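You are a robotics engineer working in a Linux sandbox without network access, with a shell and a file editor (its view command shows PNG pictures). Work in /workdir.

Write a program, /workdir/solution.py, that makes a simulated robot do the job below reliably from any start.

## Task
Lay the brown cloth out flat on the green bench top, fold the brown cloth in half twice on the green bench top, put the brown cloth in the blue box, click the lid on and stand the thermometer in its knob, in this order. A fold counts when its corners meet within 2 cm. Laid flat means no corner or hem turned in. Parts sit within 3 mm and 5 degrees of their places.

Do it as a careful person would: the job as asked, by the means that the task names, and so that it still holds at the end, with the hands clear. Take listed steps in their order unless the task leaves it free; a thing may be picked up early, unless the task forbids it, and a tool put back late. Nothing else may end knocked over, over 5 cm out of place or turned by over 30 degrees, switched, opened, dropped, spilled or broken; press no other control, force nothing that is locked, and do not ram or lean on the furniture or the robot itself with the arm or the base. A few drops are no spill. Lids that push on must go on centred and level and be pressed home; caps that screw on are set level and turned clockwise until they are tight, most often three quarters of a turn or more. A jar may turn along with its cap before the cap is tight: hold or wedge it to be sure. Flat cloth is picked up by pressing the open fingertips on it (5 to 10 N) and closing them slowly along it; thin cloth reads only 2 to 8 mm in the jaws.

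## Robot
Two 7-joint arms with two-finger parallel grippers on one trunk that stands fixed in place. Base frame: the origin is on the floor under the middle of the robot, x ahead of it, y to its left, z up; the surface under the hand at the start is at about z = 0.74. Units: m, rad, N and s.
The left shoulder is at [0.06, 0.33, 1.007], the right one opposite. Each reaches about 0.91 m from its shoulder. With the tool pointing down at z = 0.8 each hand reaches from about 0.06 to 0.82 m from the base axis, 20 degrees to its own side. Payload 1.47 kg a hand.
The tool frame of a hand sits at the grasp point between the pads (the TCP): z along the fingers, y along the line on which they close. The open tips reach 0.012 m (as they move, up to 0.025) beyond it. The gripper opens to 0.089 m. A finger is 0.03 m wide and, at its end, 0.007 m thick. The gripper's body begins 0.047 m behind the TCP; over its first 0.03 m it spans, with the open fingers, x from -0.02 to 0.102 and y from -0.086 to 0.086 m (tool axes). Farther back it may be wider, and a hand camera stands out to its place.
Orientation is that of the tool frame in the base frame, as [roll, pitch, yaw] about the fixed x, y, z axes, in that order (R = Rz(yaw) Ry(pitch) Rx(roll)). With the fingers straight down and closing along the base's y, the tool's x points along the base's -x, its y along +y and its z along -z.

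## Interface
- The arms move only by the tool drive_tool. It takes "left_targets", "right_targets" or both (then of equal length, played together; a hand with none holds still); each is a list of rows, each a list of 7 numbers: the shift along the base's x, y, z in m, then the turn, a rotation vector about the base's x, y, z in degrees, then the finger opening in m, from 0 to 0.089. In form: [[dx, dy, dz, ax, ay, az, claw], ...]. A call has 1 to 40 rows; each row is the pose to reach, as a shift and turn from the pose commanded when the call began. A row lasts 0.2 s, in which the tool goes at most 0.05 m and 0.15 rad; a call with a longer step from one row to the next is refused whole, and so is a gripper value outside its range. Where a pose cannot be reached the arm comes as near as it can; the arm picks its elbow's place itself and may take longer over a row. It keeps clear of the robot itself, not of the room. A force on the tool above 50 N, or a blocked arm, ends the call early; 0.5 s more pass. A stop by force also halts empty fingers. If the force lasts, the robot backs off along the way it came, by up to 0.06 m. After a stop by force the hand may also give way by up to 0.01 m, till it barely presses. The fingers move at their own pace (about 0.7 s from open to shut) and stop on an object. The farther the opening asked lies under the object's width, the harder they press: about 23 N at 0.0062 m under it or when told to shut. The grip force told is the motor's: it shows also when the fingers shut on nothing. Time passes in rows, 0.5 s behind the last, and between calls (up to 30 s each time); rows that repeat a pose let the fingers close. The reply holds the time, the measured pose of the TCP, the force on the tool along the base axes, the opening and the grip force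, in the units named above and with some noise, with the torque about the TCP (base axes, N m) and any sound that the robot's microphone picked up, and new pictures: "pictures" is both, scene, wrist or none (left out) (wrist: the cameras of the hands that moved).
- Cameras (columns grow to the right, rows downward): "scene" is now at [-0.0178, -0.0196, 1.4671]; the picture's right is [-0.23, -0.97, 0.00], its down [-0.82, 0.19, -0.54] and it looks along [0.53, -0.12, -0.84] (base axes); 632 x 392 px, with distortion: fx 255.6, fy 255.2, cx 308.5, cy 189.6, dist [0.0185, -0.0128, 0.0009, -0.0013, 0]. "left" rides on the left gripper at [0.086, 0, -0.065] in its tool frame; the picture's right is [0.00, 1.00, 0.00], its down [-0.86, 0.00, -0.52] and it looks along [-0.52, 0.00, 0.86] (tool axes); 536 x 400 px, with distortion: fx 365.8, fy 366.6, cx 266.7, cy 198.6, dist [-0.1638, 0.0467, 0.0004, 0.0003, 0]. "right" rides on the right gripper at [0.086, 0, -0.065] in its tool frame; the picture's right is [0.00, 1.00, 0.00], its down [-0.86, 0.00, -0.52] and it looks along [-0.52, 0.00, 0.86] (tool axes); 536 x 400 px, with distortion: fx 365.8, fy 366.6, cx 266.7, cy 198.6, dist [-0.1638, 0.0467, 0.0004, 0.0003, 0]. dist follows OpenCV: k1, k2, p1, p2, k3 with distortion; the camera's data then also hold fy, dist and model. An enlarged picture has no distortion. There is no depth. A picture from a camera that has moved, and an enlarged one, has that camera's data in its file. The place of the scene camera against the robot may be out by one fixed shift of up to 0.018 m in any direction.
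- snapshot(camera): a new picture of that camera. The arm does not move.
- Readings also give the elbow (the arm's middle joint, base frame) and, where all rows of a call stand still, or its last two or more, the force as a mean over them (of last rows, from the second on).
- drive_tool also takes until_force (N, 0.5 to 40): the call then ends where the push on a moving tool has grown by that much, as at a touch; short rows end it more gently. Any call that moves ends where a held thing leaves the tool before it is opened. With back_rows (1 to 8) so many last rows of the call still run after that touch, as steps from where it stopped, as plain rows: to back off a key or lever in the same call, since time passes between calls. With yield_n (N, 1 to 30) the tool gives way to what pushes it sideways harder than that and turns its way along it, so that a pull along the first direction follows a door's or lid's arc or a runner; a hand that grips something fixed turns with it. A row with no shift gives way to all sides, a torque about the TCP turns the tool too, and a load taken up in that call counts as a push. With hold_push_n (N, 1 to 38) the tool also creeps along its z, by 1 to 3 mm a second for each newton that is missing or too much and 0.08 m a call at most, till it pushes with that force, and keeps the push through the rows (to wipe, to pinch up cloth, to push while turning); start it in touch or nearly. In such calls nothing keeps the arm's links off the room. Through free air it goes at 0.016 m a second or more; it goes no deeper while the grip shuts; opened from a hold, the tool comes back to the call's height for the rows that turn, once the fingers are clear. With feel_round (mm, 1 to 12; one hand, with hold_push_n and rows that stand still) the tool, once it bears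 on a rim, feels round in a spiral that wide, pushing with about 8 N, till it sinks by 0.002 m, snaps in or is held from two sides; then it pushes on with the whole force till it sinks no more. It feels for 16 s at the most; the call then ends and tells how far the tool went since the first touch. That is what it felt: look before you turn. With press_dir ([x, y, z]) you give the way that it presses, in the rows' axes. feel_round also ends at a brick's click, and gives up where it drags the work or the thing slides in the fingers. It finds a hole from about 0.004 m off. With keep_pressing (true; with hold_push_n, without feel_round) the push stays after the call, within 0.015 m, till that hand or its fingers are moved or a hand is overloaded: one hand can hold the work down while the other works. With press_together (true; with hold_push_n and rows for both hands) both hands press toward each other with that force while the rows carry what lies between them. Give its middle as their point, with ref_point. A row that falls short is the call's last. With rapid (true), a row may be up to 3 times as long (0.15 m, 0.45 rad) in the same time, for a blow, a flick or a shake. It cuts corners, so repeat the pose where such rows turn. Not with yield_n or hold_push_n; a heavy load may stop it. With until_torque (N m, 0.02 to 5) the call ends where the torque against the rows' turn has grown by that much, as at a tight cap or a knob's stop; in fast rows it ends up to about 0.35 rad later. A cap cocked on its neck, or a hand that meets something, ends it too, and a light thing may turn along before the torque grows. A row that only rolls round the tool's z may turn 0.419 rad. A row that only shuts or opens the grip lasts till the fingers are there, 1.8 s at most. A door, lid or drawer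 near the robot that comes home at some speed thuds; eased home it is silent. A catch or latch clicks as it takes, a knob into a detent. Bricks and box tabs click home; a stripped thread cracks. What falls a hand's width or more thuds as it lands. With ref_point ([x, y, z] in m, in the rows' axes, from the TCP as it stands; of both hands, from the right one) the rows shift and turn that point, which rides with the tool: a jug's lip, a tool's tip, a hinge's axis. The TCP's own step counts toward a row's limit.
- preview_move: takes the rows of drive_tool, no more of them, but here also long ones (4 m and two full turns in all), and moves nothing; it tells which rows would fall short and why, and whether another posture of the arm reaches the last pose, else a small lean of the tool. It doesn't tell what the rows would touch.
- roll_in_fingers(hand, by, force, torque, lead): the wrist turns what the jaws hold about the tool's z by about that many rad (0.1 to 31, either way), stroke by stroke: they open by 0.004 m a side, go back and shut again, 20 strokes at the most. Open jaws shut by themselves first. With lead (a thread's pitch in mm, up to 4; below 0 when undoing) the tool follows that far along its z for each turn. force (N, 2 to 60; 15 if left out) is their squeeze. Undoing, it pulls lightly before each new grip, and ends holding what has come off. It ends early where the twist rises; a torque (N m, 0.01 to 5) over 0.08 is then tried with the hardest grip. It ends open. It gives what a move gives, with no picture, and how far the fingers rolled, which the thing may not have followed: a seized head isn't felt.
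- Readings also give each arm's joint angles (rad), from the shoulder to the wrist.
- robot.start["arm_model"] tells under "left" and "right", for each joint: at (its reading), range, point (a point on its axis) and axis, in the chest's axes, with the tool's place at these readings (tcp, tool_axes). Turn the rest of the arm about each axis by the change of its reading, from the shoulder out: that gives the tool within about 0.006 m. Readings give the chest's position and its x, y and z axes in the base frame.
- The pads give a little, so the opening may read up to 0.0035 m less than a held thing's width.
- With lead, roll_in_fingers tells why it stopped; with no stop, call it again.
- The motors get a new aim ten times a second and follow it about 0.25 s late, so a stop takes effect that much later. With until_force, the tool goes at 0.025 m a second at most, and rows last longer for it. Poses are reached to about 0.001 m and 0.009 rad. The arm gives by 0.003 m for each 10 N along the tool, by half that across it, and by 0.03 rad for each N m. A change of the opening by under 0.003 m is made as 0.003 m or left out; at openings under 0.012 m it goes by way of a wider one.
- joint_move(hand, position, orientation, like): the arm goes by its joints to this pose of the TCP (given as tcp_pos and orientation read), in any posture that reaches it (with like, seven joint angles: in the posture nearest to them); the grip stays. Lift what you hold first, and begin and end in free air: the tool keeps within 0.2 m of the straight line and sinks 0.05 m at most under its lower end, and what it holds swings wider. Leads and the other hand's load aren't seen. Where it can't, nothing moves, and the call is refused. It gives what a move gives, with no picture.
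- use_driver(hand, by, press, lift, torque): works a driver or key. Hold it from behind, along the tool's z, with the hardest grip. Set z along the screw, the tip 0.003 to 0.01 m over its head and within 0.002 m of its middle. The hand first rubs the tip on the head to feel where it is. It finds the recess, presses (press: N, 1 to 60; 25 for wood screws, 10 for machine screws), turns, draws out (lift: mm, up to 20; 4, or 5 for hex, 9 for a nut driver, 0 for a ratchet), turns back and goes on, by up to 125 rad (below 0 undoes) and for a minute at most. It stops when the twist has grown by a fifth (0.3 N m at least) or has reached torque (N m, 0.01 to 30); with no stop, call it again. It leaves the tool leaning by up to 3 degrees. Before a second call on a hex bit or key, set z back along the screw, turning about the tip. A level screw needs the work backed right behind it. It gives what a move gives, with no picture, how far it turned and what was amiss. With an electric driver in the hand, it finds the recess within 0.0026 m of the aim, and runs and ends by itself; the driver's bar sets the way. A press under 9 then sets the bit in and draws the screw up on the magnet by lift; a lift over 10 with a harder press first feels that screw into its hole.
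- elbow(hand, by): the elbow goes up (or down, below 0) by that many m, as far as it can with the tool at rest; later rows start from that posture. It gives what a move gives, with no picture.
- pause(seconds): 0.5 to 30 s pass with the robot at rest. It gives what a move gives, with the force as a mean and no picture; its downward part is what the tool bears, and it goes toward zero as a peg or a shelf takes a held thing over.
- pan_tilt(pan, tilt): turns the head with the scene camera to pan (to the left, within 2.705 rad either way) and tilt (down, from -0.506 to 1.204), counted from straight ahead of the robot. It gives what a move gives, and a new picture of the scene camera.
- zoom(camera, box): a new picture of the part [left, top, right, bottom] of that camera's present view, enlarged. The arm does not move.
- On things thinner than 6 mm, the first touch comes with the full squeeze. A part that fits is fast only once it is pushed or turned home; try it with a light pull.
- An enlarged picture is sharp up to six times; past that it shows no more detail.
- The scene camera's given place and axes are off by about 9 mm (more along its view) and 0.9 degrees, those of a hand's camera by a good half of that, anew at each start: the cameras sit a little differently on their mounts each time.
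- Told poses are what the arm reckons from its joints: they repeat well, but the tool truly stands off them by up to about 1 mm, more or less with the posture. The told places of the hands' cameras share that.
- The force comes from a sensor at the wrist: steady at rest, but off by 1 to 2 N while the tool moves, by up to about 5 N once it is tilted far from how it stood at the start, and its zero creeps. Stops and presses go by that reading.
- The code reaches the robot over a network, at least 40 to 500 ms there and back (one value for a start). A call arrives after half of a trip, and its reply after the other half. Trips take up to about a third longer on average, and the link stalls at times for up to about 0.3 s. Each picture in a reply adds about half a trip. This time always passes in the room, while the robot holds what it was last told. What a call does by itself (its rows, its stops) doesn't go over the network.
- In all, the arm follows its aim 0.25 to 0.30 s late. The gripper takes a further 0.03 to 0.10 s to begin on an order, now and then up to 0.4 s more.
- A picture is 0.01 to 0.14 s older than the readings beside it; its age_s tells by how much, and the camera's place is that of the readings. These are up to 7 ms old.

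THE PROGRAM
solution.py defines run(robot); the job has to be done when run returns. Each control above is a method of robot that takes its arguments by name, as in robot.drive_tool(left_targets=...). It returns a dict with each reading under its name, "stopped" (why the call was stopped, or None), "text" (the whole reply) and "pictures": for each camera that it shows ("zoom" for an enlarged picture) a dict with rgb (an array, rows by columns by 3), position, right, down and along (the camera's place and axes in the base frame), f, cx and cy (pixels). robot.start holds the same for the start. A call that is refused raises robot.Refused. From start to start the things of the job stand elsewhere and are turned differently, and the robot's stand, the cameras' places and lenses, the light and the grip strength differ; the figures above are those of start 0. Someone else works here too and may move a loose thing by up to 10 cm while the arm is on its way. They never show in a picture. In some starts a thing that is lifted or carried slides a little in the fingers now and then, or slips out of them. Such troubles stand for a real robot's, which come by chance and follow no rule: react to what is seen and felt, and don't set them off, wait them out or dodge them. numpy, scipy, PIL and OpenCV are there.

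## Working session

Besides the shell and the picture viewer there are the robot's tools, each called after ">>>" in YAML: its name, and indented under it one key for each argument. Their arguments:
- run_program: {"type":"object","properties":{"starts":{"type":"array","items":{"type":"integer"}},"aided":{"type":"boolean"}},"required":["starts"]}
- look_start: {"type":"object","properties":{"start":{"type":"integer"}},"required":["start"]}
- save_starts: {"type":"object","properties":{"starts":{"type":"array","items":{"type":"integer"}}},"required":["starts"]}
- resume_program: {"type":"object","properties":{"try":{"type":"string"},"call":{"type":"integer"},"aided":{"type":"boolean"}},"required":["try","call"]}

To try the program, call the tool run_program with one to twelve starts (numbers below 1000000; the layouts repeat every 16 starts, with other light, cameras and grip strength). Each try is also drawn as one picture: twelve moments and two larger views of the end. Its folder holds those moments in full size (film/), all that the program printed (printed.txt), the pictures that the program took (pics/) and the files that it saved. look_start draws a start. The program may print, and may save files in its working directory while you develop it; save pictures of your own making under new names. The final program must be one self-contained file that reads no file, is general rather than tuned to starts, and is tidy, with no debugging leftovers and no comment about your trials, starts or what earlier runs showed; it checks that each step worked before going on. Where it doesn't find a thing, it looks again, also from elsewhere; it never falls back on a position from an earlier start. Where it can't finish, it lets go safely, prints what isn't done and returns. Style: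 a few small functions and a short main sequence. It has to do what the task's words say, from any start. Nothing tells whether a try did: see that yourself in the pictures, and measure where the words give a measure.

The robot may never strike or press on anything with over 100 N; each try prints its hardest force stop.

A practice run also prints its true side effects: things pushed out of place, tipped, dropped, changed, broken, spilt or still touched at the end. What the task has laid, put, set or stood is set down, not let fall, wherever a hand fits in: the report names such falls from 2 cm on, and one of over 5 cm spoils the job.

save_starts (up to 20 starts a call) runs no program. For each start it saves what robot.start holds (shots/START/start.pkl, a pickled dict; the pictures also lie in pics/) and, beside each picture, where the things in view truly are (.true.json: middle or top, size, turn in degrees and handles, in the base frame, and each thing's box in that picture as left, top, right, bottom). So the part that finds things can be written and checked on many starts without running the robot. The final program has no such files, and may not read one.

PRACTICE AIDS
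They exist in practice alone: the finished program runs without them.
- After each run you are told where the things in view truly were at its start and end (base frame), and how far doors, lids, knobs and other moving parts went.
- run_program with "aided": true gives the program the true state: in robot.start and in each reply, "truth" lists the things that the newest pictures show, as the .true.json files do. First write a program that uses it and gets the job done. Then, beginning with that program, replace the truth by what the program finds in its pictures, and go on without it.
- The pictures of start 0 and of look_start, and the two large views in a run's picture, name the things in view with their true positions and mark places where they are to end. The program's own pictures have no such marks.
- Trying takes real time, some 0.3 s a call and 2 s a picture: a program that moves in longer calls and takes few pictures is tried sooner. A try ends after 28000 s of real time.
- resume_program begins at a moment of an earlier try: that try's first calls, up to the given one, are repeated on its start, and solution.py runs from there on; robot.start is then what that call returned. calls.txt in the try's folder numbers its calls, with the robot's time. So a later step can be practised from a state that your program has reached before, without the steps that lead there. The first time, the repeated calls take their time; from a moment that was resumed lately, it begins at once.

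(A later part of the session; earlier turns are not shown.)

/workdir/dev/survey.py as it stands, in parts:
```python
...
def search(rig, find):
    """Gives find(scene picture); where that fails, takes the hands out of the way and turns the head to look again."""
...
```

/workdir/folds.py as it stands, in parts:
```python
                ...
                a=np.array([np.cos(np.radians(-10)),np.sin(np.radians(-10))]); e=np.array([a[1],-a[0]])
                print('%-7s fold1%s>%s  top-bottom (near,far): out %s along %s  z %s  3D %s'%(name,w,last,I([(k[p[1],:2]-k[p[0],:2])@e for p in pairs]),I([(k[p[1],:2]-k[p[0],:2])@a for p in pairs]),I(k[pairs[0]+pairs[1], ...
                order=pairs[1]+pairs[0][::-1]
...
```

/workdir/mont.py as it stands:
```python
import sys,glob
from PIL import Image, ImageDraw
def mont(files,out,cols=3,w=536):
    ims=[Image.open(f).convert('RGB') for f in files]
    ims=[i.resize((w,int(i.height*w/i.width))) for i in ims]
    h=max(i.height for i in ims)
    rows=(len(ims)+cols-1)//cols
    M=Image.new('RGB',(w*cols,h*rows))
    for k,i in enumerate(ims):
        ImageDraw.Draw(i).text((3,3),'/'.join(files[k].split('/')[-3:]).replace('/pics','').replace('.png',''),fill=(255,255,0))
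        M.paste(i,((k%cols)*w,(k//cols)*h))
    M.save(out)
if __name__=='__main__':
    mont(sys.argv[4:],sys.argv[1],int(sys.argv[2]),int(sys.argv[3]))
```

View /workdir/pics/a.png

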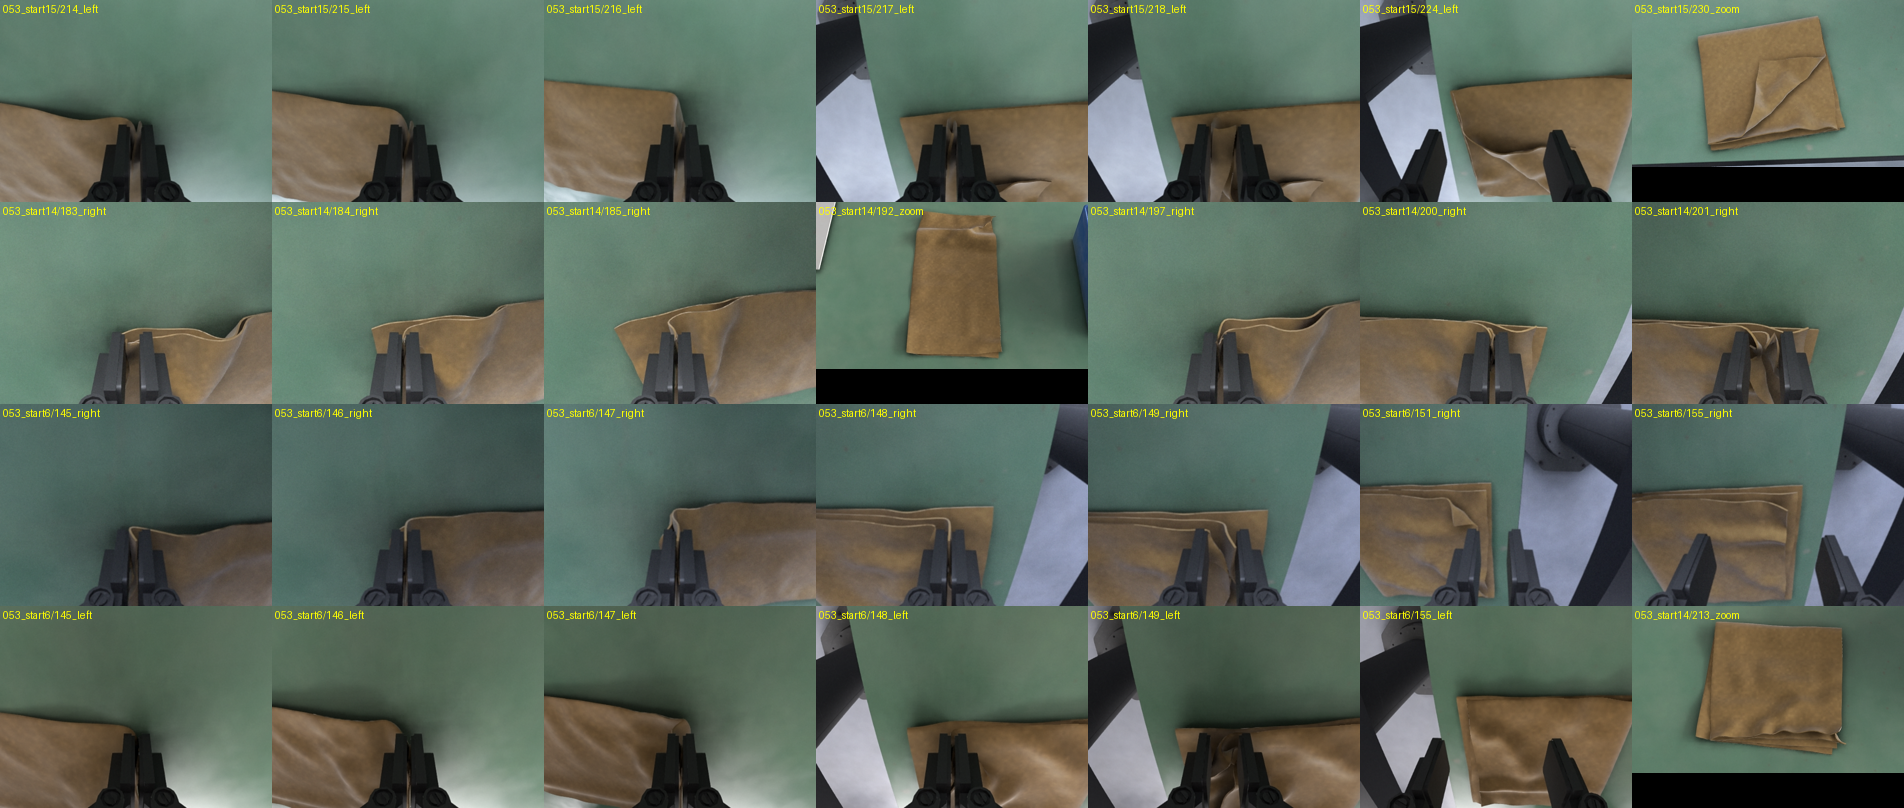

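```bash
cd /workdir && ls runs | sed 's/_.*//' | sort | uniq -c | awk '{printf "%s:%s ",$2,$1}'; echo; for f in 10 11 12 13 14 15 16 17 18 19; do echo "--- e$f"; head -c 900 dev/e$f.py | head -14; done
```

```text
002:3 003:1 004:4 005:12 006:4 007:4 008:4 009:1 010:1 011:1 012:1 013:1 014:1 015:4 016:1 017:4 018:1 019:1 020:1 021:4 022:4 023:1 024:4 025:4 026:1 027:1 028:1 029:8 030:1 031:1 032:1 033:1 034:1 035:1 036:1 037:12 038:12 039:1 040:1 041:1 042:1 043:1 044:1 045:1 046:1 047:12 048:1 049:12 050:12 051:12 052:12 053:12 
--- e10


P=dict(strip=0.009,tilt=12,inset=0.001,bite4=0.04,pics=True,clean=19,doubt=13,drag=0.10)
def run(robot):
    rig,world=dbg_resume(robot,__S__)
    cloth=see_cloth(rig,world)
    for step in (first_fold,second_fold,box_cloth):
        step(rig,world,cloth); rig.park()
        cloth=see_cloth(rig,world)
        c=np.array(TRUTH['brown cloth']['own_corners'])
        if step!=first_fold and max(np.linalg.norm(a-b) for a in c for b in c)>0.035: break
    print('real',_time.time()-_T0)
--- e11


P=dict(tilt=12,inset=0.001,bite4=0.024,tilt4=6,along=0.0,pics=True,clean=19,doubt=13,drag=0.10)
def run(robot):
    rig,world=dbg_resume(robot,__S__)
    cloth=see_cloth(rig,world)
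    box_cloth(rig,world,cloth); rig.move({'right':rig.pose('right').but(pos=[0.45,-0.5,1.0])},step=0.048)
    cloth=see_cloth(rig,world)
    print('real',_time.time()-_T0)
--- e12


P=dict(lid_off=np.zeros(3),pics=False)
def dump_cloth(rig,world):
    cloth=see_cloth(rig,world); c=cloth.line.mean(0)
    nips={"right":nip(c,direction(0),0.06)}; aim(world,nips); hover(rig,nips)
    p=nips["right"].pose
    rig.move({"right":p.moved([0,0,0.002])},until_force=6); rig.move({"right":rig.pose("right").but(grip=0.0)},rest=2)
    rig.move({"right":[p.but(pos=at(c,1.08),grip=0.0),p.but(pos=[0.13,-0.62,1.08],grip=0.0),p.but(pos=[0.13,-0.62,1.08])]},rest=2)
    rig.park()
def run(robot):
    rig=Rig(robot); dbg_truth(robot.start); world=SimpleNamespace()
    survey(rig,world)
    world.middle=np.array([max(0.35,world.bench[:,0].min()+0.035)+0.16, world.box[1]+0.111+0.09+0.16])
--- e13


P=dict(tilt=12,inset=0.001,pics=False,bite=0.046,tilt4=6,along=0.0,force=8,roll=0)
def peek(rig,middle):
    rig.zoom(rig.look('scene'),[at(middle+[dx,dy],z) for dx in (-0.1,0.1) for dy in (-0.1,0.2) for z in (0.76,0.95)]); dbg_cloth()
def run(robot):
    rig,world=dbg_resume(robot,__S__)
    cloth=see_cloth(rig,world)
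    crease, hems = side_middles(cloth, [-1, 0])
    inward, way = unit(hems - crease), direction(wrapped(world.box[2], 90) - 90)
    crease = crease + P["along"] * across(inward)
    nips = {"right": scoop(crease, inward, P["bite"], wrapped(heading(-way) - heading(inward)))}
    aim(world, nips)
    n = nips["right"]
--- e14
P=dict(tilt=12,inset=0.001,bite4=0.042,off=0.003,off2=0.0,jaw2=0.04,pics=False,drag=0.11,rounds=4,diag=0.037,jaw=0.036,brush=3,lean4=3)
P.update(__P__)
def stroke(rig,hand,rows,force):
    rig.call('drive_tool',hold_push_n=force,press_dir=[0,0,-1],pictures='wrist',**{hand+'_targets':[[float(x),float(y),0,0,0,0,float(g)] for x,y,g in rows]}); rig.grip[hand]=rows[-1][2]
def up(rig,hand,tag):
    rig.move({hand:rig.pose(hand).moved(0.05*UP)},step=0.02,pictures="wrist"); dbg("RESULT",tag); dbg_cloth()
def arch(rig,hand,c,inward,inner,outer,least):
    w0,w1=0.012,inner-outer
    pose=Pose(at(c+(inner-w0/2)*inward,BENCH+TIP),wrist_yaw(hand,heading(inward)+90*SIDE[hand]),-1.0*inward,grip=w0)
    rig.go({hand:[pose.moved(0.04*UP),pose.moved(0.005*UP)]},step=0.02)
    stroke(rig,hand,[(*(-inward*(w-w0)/2),w) for w in [w0]*6+list(np.linspace(w0,w1,6))+[w1]*2],8)
    stroke(rig,hand,[(*(inward*(w1--- e15
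P=dict(bite4=0.042,off=0.003,pics=False,film=True,drag=0.11,rounds=3,diag=0.037,jaw=0.036,brush=3,lean4=3,drag1=0.095,bite=0.028,slean=2.5,over=0.004,top=0.1,linset=0.016,rock=0,grip="crease",rock4=0,jaw4=0.045,flip=False,wpull=1,wstroke=0.9,light=3,open=0.58,limit=1e9)
P.update(__P__)
def run(robot):
    rig,world=dbg_resume(robot,__S__)
    try: pack_cloth(rig,world)
    except Failed: see_cloth(rig,world)
--- e16

P=dict(tilt=12,inset=0.001,bite4=0.042,off=0.003,off2=0.0,jaw2=0.04,film=True,pics=True,drag=0.11,rounds=4,diag=0.037,jaw=0.036,brush=3,
       bite=0.028,slean=2,edge=0.016,short=0.0,flean=(25,0),top=0.08,low=0.008,folds=[(180,90),(90,0)])
P.update(__P__)
def run(robot):
    rig,world=dbg_resume(robot,__S__)
    cloth=see_cloth(rig,world)
    for toward,left in P['folds']:
        try: fold_over(rig,world,cloth,direction(toward),direction(left))
        except Failed as e: dbg('FAILED',e); let_go(rig)
        rig.park(); cloth=see_cloth(rig,world); dbg_state(rig,world)
--- e17

P=dict(pics=False,slean=2,edge=0.016,sides=[(180,90),(0,90)],close=-1)
P.update(__P__)
def run(robot):
    rig,world=dbg_resume(robot,__S__)
    cloth=see_cloth(rig,world); corners=cloth.corners
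    for (toward,left),test in zip(P['sides'],P['tests']):
        toward,left_side=direction(toward),direction(left)
        middles = (corners + np.roll(corners, -1, 0)) / 2
        k = np.argmin((middles - cloth.middle) @ toward / np.linalg.norm(middles - cloth.middle, axis=1))
        ends = sorted([corners[k], corners[k - 3]], key=lambda e: -e @ left_side)
        side=unit(ends[0]-ends[1]); inward = across(side) * np.sign(across(side) @ toward)
        nips={}
        for h,start,(bite,lean) in zip(SIDE,ends,test):
--- e18

P=dict(pics=False,slean=2,edge=0.016)
def run(robot):
    rig,world=dbg_resume(robot,__S__)
    dbg('RAW',[(h,[(j['range'],np.round(j['axis'],2).tolist()) for j in robot.start['arm_model'][h]['joints']] if 'arm_model' in robot.start else None) for h in SIDE] if 0 else '')
    Q=lambda:[np.round(rig.last[h+'_joint angles'],1).tolist() for h in SIDE]
    for head,cx,cy in ((120,0.48,0.1),(120,0.51,0.03),(112,0.53,0.1),(120,0.5,-0.04)):
            c=np.array([cx,cy]); u=-direction(head); side=direction(head-90)
            paths={}
            for h in SIDE:
                n=scoop(h,c-0.16*u+0.064*SIDE[h]*side,u,SIDE[h]*side,0.028)
                e=at(c+0.165*u+0.064*SIDE[h]*side,BENCH+0.01)
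                end=n.pose.but(lean=reach_lean(h,e),grip=0.018).placing([0,0,TIP],e)
                paths[h]=[above(h,n.pose),n.pose,n.pose.toward(end,0.5).moved(0.1*UP),end,end.moved(0.06*UP)]
--- e19
P=dict(bite4=0.042,off=0.003,pics=False,film=True,drag=0.11,rounds=3,diag=0.037,jaw=0.036,brush=3,lean4=3,drag1=0.095,bite=0.028,slean=2.5,over=0.004,top=0.1,linset=0.016,rock=0,grip="crease",rock4=0,jaw4=0.045)
P.update(__P__)
def run(robot):
    rig,world=dbg_resume(robot,__S__)
    cloth=see_cloth(rig,world)
    _,nips,turn,way=hem_plans(world,cloth)[0]
    hover(rig,nips); pinch(rig,nips)
    hang,top=Hang(rig,nips,turn),BENCH+0.36
    start=np.array([0.62,0.03])
    hang.lift(start,top); hang.tauten(start,top,0.125)
    def show():
        rig.zoom(rig.look("scene"), [at(start + [dx, dy], z) for dx in (-0.05, 0.05) for dy in (-0.2, 0.2) for z in (BENCH, top + 0.03)]); dbg_cloth()
    show()
    for amp,ax in ((0.1,(1,0,0)),(0.14,(0,0,1)),(0.14,(1,0,0))):
```

```bash
cd /workdir && python3 folds.py 038 039 040 041 042 043 044 045 046 047 048 049 050 051 052 2>/dev/null | grep -v -e fold1 | cut -c1-170
```

```text
038_0   fold2 8.4/6.5 4.9/4.9>None  x   5 -11  -1   8 | y   8  -0  -4  -4 | z   2   4   0   0  3D 20 2D 19 {tiltl=12, insetl=0.003
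038_0   box   3.0 2.7>None  x -25 -12  16  21 | y  37  14 -43  -8 | z   0   3  39  33  3D 98 2D 90 {apex=1, bite4=0.04
038_1   fold2 3.5/7.2 3.2/2.9 9.6 9.3>None  x  41 -27  -9  -6 | y  35 -44 -25  35 | z   0   0   0   9  3D 104 2D 104 {tiltl=0, insetl=-0.009
038_2   fold2 2.8/3.6 2.8/3.6>None  x  12  -9 -12  10 | y   4  -2  -4   2 | z   1   0   0   0  3D 25 2D 25 {tiltl=20, insetl=0.004
038_2   box   6.8 3.2>None  x -12 -13  24   2 | y  12   5 -22   4 | z   1   6   0   4  3D 50 2D 50 {apex=1, bite4=0.04
038_3   fold2 3.1/4.0 3.1/4.0>None  x  -2  -3   5   1 | y   4 -10  12  -6 | z  27  15  11   0  3D 29 2D 24 {tiltl=12, insetl=0.003
038_4   fold2 5.6/5.2 5.6/3.6>None  x   9 -11   9  -6 | y  -2  -4   5   1 | z   2  19   0   1  3D 29 2D 22 {tiltl=0, insetl=-0.009
038_4   box   7.5 7.5>None  x  -7  -8   2  13 | y  13  -1   5 -16 | z   0  18   0   4  3D 35 2D 35 {apex=1, bite4=0.04
038_5   fold2 7.5/5.2 4.4/4.7>None  x  56 102 -50 -108 | y  17 -43  99 -72 | z   0   8   1   0  3D 213 2D 213 {tiltl=20, insetl=0.004
038_6   fold2 7.0/2.6 2.9/2.6 6.1 3.5>None  x  21   7 -24  -3 | y  21   8 -19  -9 | z   1   0   0   0  3D 60 2D 60 {tiltl=12, insetl=0.003
038_7   fold2 4.8/9.3 4.8/9.0>None  x 145 138 -147 -137 | y  68  61 -89 -39 | z   3   3  16   0  3D 332 2D 332 {tiltl=0, insetl=-0.009
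038_10  fold2 5.6/3.8 5.6/3.5>None  x   3   4 -10   3 | y  -0  -0   2  -2 | z   2   7   0   0  3D 16 2D 14 {tiltl=0, insetl=-0.009
038_10  box   3.8 3.8>None  x  -6  -9   8   7 | y  12  12 -24   0 | z   0  12  10   1  3D 41 2D 40 {apex=1, bite4=0.04
038_11  fold2 4.8/3.6 4.5/3.6>None  x   6 -12   1   6 | y  -2 -11   6   6 | z   1   0   3   4  3D 25 2D 25 {tiltl=20, insetl=0.004
046_6   fold2 9.6/2.6 9.6/2.6>None  x   2   6   2  -9 | y   2  -6  -0   4 | z   0   1   4   5  3D 18 2D 18 
046_6   box   8.0 5.8>None  x   2   2  -2  -1 | y  11  14  -8 -16 | z   0   3   3   4  3D 30 2D 30 
047_1   fold2 7.2/2.9 2.9/2.9>None  x  44 110 -72 -82 | y  33   1  92 -127 | z   0   3   1   0  3D 232 2D 232 {slean=3.2, rock=7, linset=0.035
047_1   miss  7.5 5.2>None  x  44 110 -72 -82 | y  33   1  92 -127 | z   0   3   1   0  3D 232 2D 232 {grip=hem, bite4=0.036, lean4=5.5, rock4=9
047_2   fold2 8.0/8.4 8.0/8.4>None  x   7   9  -5 -10 | y   4  -2  -1  -0 | z   0   2  19  20  3D 27 2D 19 {slean=3, linset=0.035, bite=0.034
047_2   box   4.4 3.2>None  x  -2   6  -5   1 | y  16  14  -8 -22 | z   0   1  17  16  3D 42 2D 39 {grip=crease, bite4=0.03, lean4=6, rock4=9
047_3   fold2 4.3/1.9 1.9/1.9>None  x  41  40 -99  19 | y -36 -44 118 -36 | z   0   2   7   3  3D 214 2D 213 {slean=3.2, rock=7
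047_7   fold2 3.8/4.5 1.9/2.6>None  x   5   2 -10   4 | y -11  -1  14  -2 | z   0   0  15   5  3D 33 2D 29 {slean=3.2, rock=7, linset=0.035
047_7   miss  3.8 3.8>None  x   5   2 -10   4 | y -11  -1  14  -2 | z   0   0  15   5  3D 33 2D 29 {grip=corner, bite4=0.045, lean4=5, rock4=9
047_10  fold2 3.2/5.9 3.2/5.9>None  x   4   2   2  -8 | y  -0  -6  -0   8 | z   0   2  15  20  3D 25 2D 17 {slean=3.2, rock=7, linset=0.035
047_10  box   3.8 3.5>None  x  -1   2  -4   2 | y   8   8   5 -21 | z   0   4  14  19  3D 35 2D 29 {grip=crease, bite4=0.03, lean4=6, rock4=9
049_1   fold2 5.2/3.2 4.9/2.0>None  x 152 151 -157 -146 | y -16 -48  58   6 | z   0   0   0  19  3D 325 2D 325 {slean=3.2, rock=7, linset=0.025, rounds=20, limit=1000
049_1   miss  7.2 5.2>None  x 152 151 -157 -146 | y -16 -48  58   6 | z   0   0   0  19  3D 325 2D 325 {grip=hem, bite4=0.036, lean4=5.5, rock4=9
049_3   fold2 4.3/2.8 4.3/2.8>None  x  16   9 -28   2 | y  12 -20  27 -20 | z   0   0  20  21  3D 63 2D 60 {slean=3.2, rock=7, linset=0.025, rounds=20, limit=1000
049_3   box   6.8 5.9>None  x -50   8   8  34 | y  22  18 -35  -5 | z   0   2  26  27  3D 92 2D 88 {grip=along, bite4=0.01
049_5   fold2 2.9/3.9 2.1/3.1>None  x   8   8 -18   2 | y   9 -20  23 -13 | z   0   0  11   9  3D 51 2D 50 {slean=3.2, rock=7, linset=0.025, rounds=20, limit=1000
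049_5   box   4.4 4.4>None  x   9   3 -21   8 | y  10  -8  12 -14 | z   0   0  10  21  3D 40 2D 39 {grip=corner, bite4=0.045, lean4=5, rock4=9
049_6   fold2 4.8/1.9 4.8/1.6 FAILED>None  x 156 160 -154 -164 | y -28 -31  24  34 | z   0   4   5   3  3D 330 2D 330 {slean=3.2, rock=7, linset=0.025, rounds=20, limit=1
049_6   fold2 8.0/2.9 8.0/2.9>None  x  -1   3   2  -3 | y  -1  -5   0   5 | z   0   2   7   7  3D 13 2D 12 {slean=3.2, rock=7, linset=0.025, rounds=20, limit=1000
049_6   box   1.9 1.9>None  x  18 -45 -63  90 | y  -6  49  52 -94 | z   0   3  26   0  3D 213 2D 211 {grip=along, bite4=0.01
051_3   fold2 2.8/3.1 2.8/2.8>None  x   6  -4  -4   2 | y   2   1  -3   0 | z   6   8   2   0  3D 13 2D 12 {slean=3.2, rock=4
051_3   box   3.7 3.7>None  x   4  10   9 -24 | y -44 -49 -46 139 | z   8   4   0  53  3D 197 2D 191 {grip=end
051_5   fold2 3.1/3.9 2.3/2.3>None  x   4  -1  -3   0 | y   8  -2  -4  -2 | z  12   7   5   0  3D 16 2D 14 {slean=3.2, rock=4
051_5   box   4.4 3.9>None  x -20 -34 -37  92 | y -50 -49 -44 144 | z  12   0   2  29  3D 232 2D 230 {grip=corner, bite4=0.045
051_6   fold2 3.2/4.8 3.2/4.8>None  x  -2   3   0  -1 | y  -2   2  -2   1 | z  11  14   4   0  3D 15 2D 6 {
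051_6   box   3.5 3.5>None  x   4   1   0  -5 | y  -6  -2   3   5 | z   5  12   1   0  3D 15 2D 14 {grip=end
051_9   fold2 10.1/2.7 9.7/2.7>None  x   4  -7   2   2 | y   6  -5  -4   2 | z  11   9   5   0  3D 16 2D 16 {slean=3.2, rock=4
051_11  fold2 2.0/4.8 2.0/2.0>None  x   9  -3  -6  -1 | y   2  -1  -2   2 | z  10   3   1   0  3D 18 2D 16 {slean=3.2, rock=4
051_11  box   3.9 3.9>None  x   3  -8  -9  13 | y  -4  -2  -3  10 | z  13   2   0   0  3D 26 2D 26 {grip=corner, bite4=0.045
052_4   fold2 2.0/2.9 2.0/2.3>None  x   4  -2  -4   1 | y   2  -0  -2   1 | z   7   4   2   0  3D 10 2D 9 {cbrush=True
052_4   box   4.0 3.2>None  x  18  24  24 -66 | y -56 -56 -44 156 | z   8   0   0   2  3D 230 2D 230 {aside=0.045
052_5   fold2 2.1/2.9 2.1/2.9>None  x  -1  -1  -2   3 | y   2  -2  -1   1 | z  10   5   2   0  3D 11 2D 5 {cbrush=False
052_5   miss  3.6 3.6 FAILED>None  x   1  -1  -2   2 | y  -1  -2   0   2 | z  15   9   6   0  3D 15 2D 5 {aside=0.03
052_5   box   4.4 4.4>None  x  -4   2   0   1 | y  -5  -3  -4  11 | z  10   4   0   0  3D 20 2D 17 {aside=0.03
052_7   fold2 1.9/3.8 1.9/3.5>None  x 134 133 -131 -137 | y   0  -6   8  -3 | z  39  40  21   0  3D 274 2D 271 {cbrush=False
052_7   miss  3.5 3.5 FAILED>None  x 134 133 -131 -137 | y   0  -6   8  -3 | z  39  40  21   0  3D 274 2D 271 {aside=0.045
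052_7   miss  4.5 4.5 FAILED>None  x 134 133 -131 -137 | y   0  -6   8  -3 | z  39  40  21   0  3D 274 2D 271 {aside=0.045
052_7   miss  3.8 3.8>None  x 134 133 -131 -137 | y   0  -6   8  -3 | z  39  40  21   0  3D 274 2D 271 {aside=0.045
052_9   fold2 2.1/2.1 2.1/2.1>None  x  11   1 -11  -1 | y  -2  -2  -2   6 | z   7   6   5   0  3D 22 2D 22 {cbrush=False
052_9   miss  3.2 3.2 FAILED>None  x   8   2 -10  -2 | y  -6  -2   4   6 | z  10   5   7   0  3D 21 2D 21 {aside=0.03
052_9   miss  4.0 3.6 FAILED>None  x   7   2  -7  -3 | y  -6  -1   4   3 | z   8   5  11   0  3D 17 2D 17 {aside=0.03
052_9   miss  4.0 3.6 FAILED>None  x  10  -1  -8  -2 | y  -4  -1   4   1 | z  14  10  10   0  3D 20 2D 20 {aside=0.03
052_9   miss  5.3 4.8 FAILED>None  x   8  -2  -2  -4 | y  -7  -3  11  -1 | z  14  11  13   0  3D 21 2D 21 {aside=0.03
052_11  fold2 3.1/2.5 2.0/2.5>None  x   9  -1  -4  -3 | y   0   0  -2   2 | z   9   7   2   0  3D 15 2D 13 {cbrush=False
```

```bash
cd /workdir && cat > /tmp/f2.py <<'E'
import sys,re,glob,ast,numpy as np
for r in sys.argv[1:]:
  for d in sorted(glob.glob(f'/workdir/runs/{r}_*'),key=lambda d:int(d.split('start')[1])):
    L=list(open(d+'/log.txt')); k=None; st=None
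    for i,l in enumerate(L):
        if 'TRUE cloth  [' in l: k=np.array(ast.literal_eval(re.search(r'\[\[.*\]\]',l).group(0)))*1000
        if l.startswith('STAGE'): st=int(l.split()[1]); rp=None;w=[]
        if st==1 and 'press<pinch' in l:
            m=re.search(r'r \[([-\d.]+), ([-\d.]+), ([-\d.]+)\] y(\S+) l(\[.*?\]) F(\[.*?\]) w([\d.]+)',l)
            if rp is None: rp=np.array([float(m[j]) for j in (1,2,3)])*1000; F=m[6]; w0=float(m[7])*1000
            w.append(float(m[7])*1000)
        if st==1 and re.search(r'\] pinch<',l): w.append(float(re.findall(r' w([\d.]+)',l)[-1])*1000)
        if st==1 and 'TRUE cloth held' in l and len(k)==4:
            dd=ast.literal_eval(l.split(' d ')[1]); far=sorted(np.argsort(-k[:,0])[:2],key=lambda j:k[j,2])
            pair={(0,1):0,(1,2):1,(2,3):2,(0,3):3}.get(tuple(sorted(far)))
            face=rp[0]-w0/2-1.4
            print(d[-11:].replace('start',''),'bite bot/top %3.0f %3.0f'%tuple(k[far,0]-face),'inset bot/top %3.0f %3.0f'%tuple(rp[1]-k[far,1]),'z',(k[far,2]-741).round(),'w',np.round(w[1:],1),'held',dd[pair] if pair is not None else dd,'z%.1f'%rp[2],F)
E
python3 /tmp/f2.py 049 051 052 053
```

```text
/051_3 bite bot/top  28  15 inset bot/top   8  12 z [1. 6.] w [3.1 2.8] held 16 z764.2 [-1.7, -1.3, 8.3]
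/051_5 bite bot/top  25  15 inset bot/top   9  13 z [2. 8.] w [3.9 2.3] held 16 z765.1 [-1.6, -1.5, 7.7]
/051_6 bite bot/top  26  25 inset bot/top  10  14 z [0. 0.] w [4.8 4.8] held 10 z765.2 [-1.0, -1.1, 8.6]
/051_9 bite bot/top  26  26 inset bot/top   6  14 z [0. 2.] w [2.7 2.7] held 16 z764.5 [-1.6, -2.1, 7.8]
051_11 bite bot/top  25  17 inset bot/top  10  13 z [ 0. 13.] w [4.8 2. ] held 20 z765.1 [-1.0, -0.6, 7.5]
/052_4 bite bot/top  27  21 inset bot/top  10  13 z [1. 4.] w [2.9 2.3] held 5 z764.9 [-2.2, -1.8, 8.2]
/052_5 bite bot/top  20  16 inset bot/top  12  16 z [2. 6.] w [2.9 2.9] held 8 z765.6 [-0.9, -1.7, 7.9]
/052_7 bite bot/top  29  24 inset bot/top  10  12 z [7. 7.] w [3.8 3.5] held 6 z764.8 [-1.1, -1.1, 8.2]
/052_9 bite bot/top  29  22 inset bot/top  10  15 z [1. 3.] w [2.1 2.1] held 10 z764.8 [-1.5, -1.8, 7.9]
052_11 bite bot/top  23  24 inset bot/top   7  14 z [0. 5.] w [2.5 2.5] held 17 z765.1 [-1.9, -0.8, 7.3]
/053_0 bite bot/top  15  22 inset bot/top  10  13 z [0. 3.] w [4.6 2.3] held 60 z765.5 [-1.9, -1.2, 8.1]
/053_3 bite bot/top  28  18 inset bot/top  10  17 z [0. 3.] w [3.1 2.8] held 13 z764.2 [-1.0, -1.0, 7.7]
/053_4 bite bot/top  25  13 inset bot/top   5  11 z [0. 8.] w [2.3 2.3] held 13 z764.9 [-1.9, -1.1, 8.7]
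/053_6 bite bot/top  23  22 inset bot/top   4  15 z [0. 6.] w [5.8 2.6] held 33 z764.9 [-1.3, -1.7, 8.4]
053_14 bite bot/top  24  24 inset bot/top  11  14 z [ 0. 11.] w [8.3 2.4] held 59 z764.1 [-1.2, -0.8, 8.3]
053_14 bite bot/top  32  20 inset bot/top   6  18 z [ 0. 11.] w [3.6 3.2] held 17 z764.2 [-1.4, -1.1, 9.0]
053_15 bite bot/top  22  24 inset bot/top  11  13 z [ 0. 10.] w [2. 2.] held 51 z765.3 [-1.9, -1.1, 8.0]
```

```bash
cd /workdir && python3 folds.py 047 049 050 051 052 053 | grep fold1 | cut -c1-140 | sed 's/top-bottom (near,far)://'; for d in runs/05[123]_*; do awk -v d=$d '/^STAGE 0/{f=1} /^STAGE (1|-)/{f=0} f&&/(hover<first|through<lay)/{match($0,/l \[[^]]*\] y-?[0-9]+/); a=substr($0,RSTART,RLENGTH); match($0,/r \[[^]]*\] y-?[0-9]+/); if(RSTART>0) printf "%s %s %s\n", (/hover/?d:"      "),a,substr($0,RSTART,RLENGTH)}' $d/log.txt | paste - - | cut -c6-; done
```

```text
047_1   fold1 2.3/2.3 2.3/2.3>None   out -218  20 along -27  72  z   0   1   0   3  3D 219  74
047_2   fold1 2.4/4.4 2.4/2.4>None   out   4  13 along   4  -1  z   0   0  14  21  3D   6  15
047_3   fold1 2.5/2.5 2.5/2.5>None   out  -5   9 along   0   2  z   0   0   0   2  3D   5   9
047_5   fold1 3.9/4.4 2.3/2.3>None   out   4   7 along   3   2  z   0  11   4   5  3D  12   7
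047_7   fold1 2.9/3.2 2.9/2.9>None   out -26 -46 along 277 315  z   0   7   6   9  3D 278 318
047_8   fold1 5.6/6.5 1.9/2.5>None   out  -6  -7 along  17  15  z   0   6   0   2  3D  19  17
047_10  fold1 3.8/2.4 2.4/2.4>None   out   7   5 along   0  -1  z   0   6   0   8  3D   9  10
049_1   fold1 5.5/2.3 2.3/2.3>None   out -37  31 along  -5   5  z   0   0   0   1  3D  37  31
049_3   fold1 2.5/4.0 2.5/2.5>None   out -51  33 along  10  -3  z   0   0   0   0  3D  52  33
049_5   fold1 5.2/2.9 2.3/2.9>None   out -31  29 along  -3   4  z   0   0   0   0  3D  31  29
049_6   fold1 2.6/2.6 2.6/2.6>None   out   8   2 along   3   5  z   2   5   0   4  3D   9   7
051_3   fold1 2.8/2.8 2.8/2.8>None   out   6   6 along  -5 -12  z   0   2   1   6  3D   8  14
051_4   fold1 5.2/2.3 2.3/2.3>None   out  -1   3 along   8   1  z   2  18   0   7  3D  18   8
051_5   fold1 2.9/2.9 2.9/2.9>None   out  -2   6 along   2  -9  z   2  22   2   8  3D  20  12
051_6   fold1 6.4/5.1 1.9/2.6>None   out   2  -5 along   1   0  z   0   4   0   0  3D   5   5
051_9   fold1 5.3/3.2 2.3/2.7>None   out  -1   8 along   2   1  z   0  13   0   2  3D  13   8
051_11  fold1 2.5/3.1 2.5/2.8>None   out   5   4 along  -4  -7  z   0   1   0  13  3D   6  16
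052_4   fold1 2.3/2.3 2.3/2.3>None   out   4   4 along  -3  -5  z   0   5   1   4  3D   7   7
052_5   fold1 3.9/2.9 2.3/2.9>None   out   5   5 along  -3  -3  z   0   4   2   6  3D   7   7
052_6   fold1 2.6/2.6 2.6/2.6>None   out   5   4 along   3   4  z   4   5   0   6  3D   5   8
052_7   fold1 3.5/3.5 2.6/2.9>None   out -12   3 along   4  -5  z   1  22   7   7  3D  24   5
052_9   fold1 3.2/2.3 2.7/2.3>None   out  11   6 along  -8  -6  z  10  16   1   3  3D  15   9
052_11  fold1 2.5/4.8 2.5/2.5>None   out   6   7 along   1   2  z   0   2   0   5  3D   6   9
053_0   fold1 2.7/3.0 2.7/2.7>None   out   3   2 along   9   7  z   2   8   0   3  3D  11   8
053_2   fold1 2.4/2.4 2.4/2.4>None   out   7   9 along  -9  -7  z   0   3   0   0  3D  12  12
053_3   fold1 1.9/5.3 1.9/2.5>None   out   5   9 along  -6  -9  z   2   6   0   3  3D   9  13
053_4   fold1 5.6/2.3 2.3/2.3>None   out   9   5 along  -4  -1  z   0   1   0   2  3D   9   6
053_6   fold1 2.6/2.6 2.6/2.6>None   out   8  11 along  -3   1  z   0   0   0   6  3D   8  13
053_12  fold1 2.3/4.7 2.3/2.3>None   out   7  -1 along   3   7  z   0   7   0   7  3D  10  10
053_14  fold1 6.0/3.6 2.4/2.4>None   out   4   3 along  10   1  z   0   5   0  11  3D  12  11
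053_15  fold1 4.0/2.4 2.4/2.4>None   out   6   1 along   3   3  z   0   5   0  10  3D   8  11
051_start11 l [0.5358, 0.1723, 0.8054] y90 r [0.5365, -0.1177, 0.8056] y-90	       l [0.6902, 0.0906, 0.772] y-1 r [0.3948, 0.0906, 0.7722] y-180
051_start3 l [0.4996, 0.2247, 0.8056] y272 r [0.5076, -0.0648, 0.8051] y-89	       l [0.6438, 0.1199, 0.7734] y180 r [0.3513, 0.1193, 0.7715] y-179
051_start4 l [0.5157, 0.1794, 0.8047] y269 r [0.5119, -0.11, 0.8051] y-91	       l [0.6268, 0.091, 0.772] y180 r [0.3328, 0.091, 0.7722] y-180
051_start5 l [0.54, 0.1726, 0.8046] y269 r [0.5337, -0.1158, 0.8049] y-91	       l [0.6268, 0.0908, 0.773] y180 r [0.3329, 0.0903, 0.7717] y-180
051_start6 l [0.5042, 0.2551, 0.8058] y272 r [0.5136, -0.0362, 0.8061] y-88	       l [0.6457, 0.1214, 0.7726] y180 r [0.3498, 0.121, 0.7717] y-180
051_start9 l [0.512, 0.2205, 0.8054] y271 r [0.5183, -0.0705, 0.8061] y-88	       l [0.6266, 0.1196, 0.7721] y180 r [0.333, 0.119, 0.772] y-180
052_start11 l [0.5606, 0.1874, 0.8057] y266 r [0.54, -0.1008, 0.8049] y-94	       l [0.6882, 0.0909, 0.7719] y180 r [0.3956, 0.0906, 0.7712] y-180
052_start4 l [0.4618, 0.1823, 0.8046] y272 r [0.472, -0.1073, 0.8051] y-88	       l [0.6278, 0.0905, 0.7716] y180 r [0.3324, 0.0903, 0.7716] y-180
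052_start5 l [0.5408, 0.1902, 0.8054] y272 r [0.5524, -0.1013, 0.8052] y-88	       l [0.6277, 0.09, 0.7726] y180 r [0.3325, 0.0897, 0.7724] y-180
052_start6 l [0.4994, 0.2347, 0.8055] y270 r [0.4977, -0.0562, 0.8062] y-90	       l [0.6453, 0.1211, 0.7716] y180 r [0.3494, 0.1219, 0.7724] y-180
052_start7 l [0.4685, 0.2301, 0.8048] y270 r [0.4671, -0.0607, 0.8047] y-90	       l [0.6268, 0.1196, 0.7717] y180 r [0.3329, 0.1203, 0.7716] y-180
052_start9 l [0.4645, 0.2317, 0.8052] y269 r [0.4614, -0.0579, 0.8057] y-90	       l [0.6271, 0.1197, 0.7717] y180 r [0.333, 0.1193, 0.7722] y-180
053_start0 l [0.4659, 0.063, 0.8052] y273 r [0.4787, -0.22, 0.805] y-87	       l [0.6253, 0.0324, 0.7729] y180 r [0.3356, 0.0312, 0.7724] y-180
053_start12 l [0.5446, 0.2236, 0.8055] y90 r [0.5466, -0.0637, 0.8056] y-90	       l [0.6924, 0.1215, 0.7718] y-0 r [0.4007, 0.1207, 0.772] y-180
053_start14 l [0.4619, 0.1708, 0.804] y271 r [0.4679, -0.1171, 0.805] y-89	       l [0.6254, 0.0892, 0.7723] y180 r [0.3348, 0.0904, 0.7721] y-180
053_start15 l [0.4927, 0.1224, 0.8055] y271 r [0.4986, -0.1663, 0.804] y-89	       l [0.6397, 0.0594, 0.7721] y180 r [0.3492, 0.0614, 0.7722] y-180
053_start2 l [0.542, 0.247, 0.8049] y89 r [0.537, -0.0441, 0.8053] y-91	       l [0.6949, 0.1205, 0.773] y-0 r [0.3997, 0.1186, 0.7721] y-180
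053_start3 l [0.5072, 0.2458, 0.8054] y89 r [0.5019, -0.0395, 0.805] y-91	       l [0.6425, 0.1207, 0.7722] y-0 r [0.353, 0.1211, 0.7721] y-180
053_start4 l [0.4841, 0.186, 0.8047] y266 r [0.4648, -0.1012, 0.8042] y-94	       l [0.6263, 0.0906, 0.7725] y180 r [0.3338, 0.0904, 0.7716] y-180
053_start6 l [0.5034, 0.2209, 0.8059] y94 r [0.5226, -0.0676, 0.8052] y-86	       l [0.642, 0.1213, 0.7719] y0 r [0.3494, 0.1204, 0.7722] y-180
```

```bash
cd /workdir && python3 mont.py pics/a.png 6 316 runs/053_start15/pics/{213,214,215,216,217,218}_right.png runs/053_start6/pics/{144,145,146,147,148,149}_right.png runs/053_start14/pics/{196,197,198,199,200,201}_right.png; awk '/^STAGE 1/{f=1} f' runs/053_start2/log.txt | grep -v STATE | cut -c1-420 | head -5
```

```text
STAGE 1 real 717
[154] go<hover<scoop_up  t=297.1 | l [0.7046, 0.1157, 0.8067] y272 l[-3, 0] F[0.5, 0.5, -0.1] w0.0392 | r [0.7103, -0.013, 0.8446] y-267 l[1, 1] F[-0.4, 0.5, 0.2] w0.0388 right hand SHORT: row 27 (row 27: the arm is stretched; short by 0.038 m and 0.07 rad)
FAILED the right hand fell short of its aim
[155] park<pack_cloth<persist  t=303.1 | l [0.3504, 0.4401, 1.0991] y90 l[0, 0] F[0.1, -0.4, -0.5] w0.0872 q[0.5, -0.7, -0.6, 2.2, -0.4, 1.6, -1.5] | r [0.3495, -0.4405, 1.1] y-90 l[0, 0] F[0.0, 0.4, 0.1] w0.0888 q[0.9, -0.9, -0.7, 2.1, -0.6, 1.8, -1.3]
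[156] reset_posture<park<pack_cloth joint_move t=305.1 | r [0.35, -0.4402, 1.0996] y-90 l[0, 0] F[-0.2, 0.6, 0.4] w0.0888 q[0.6, -0.7, -0.6, 2.2, -0.4, 1.6, -1.5]
```

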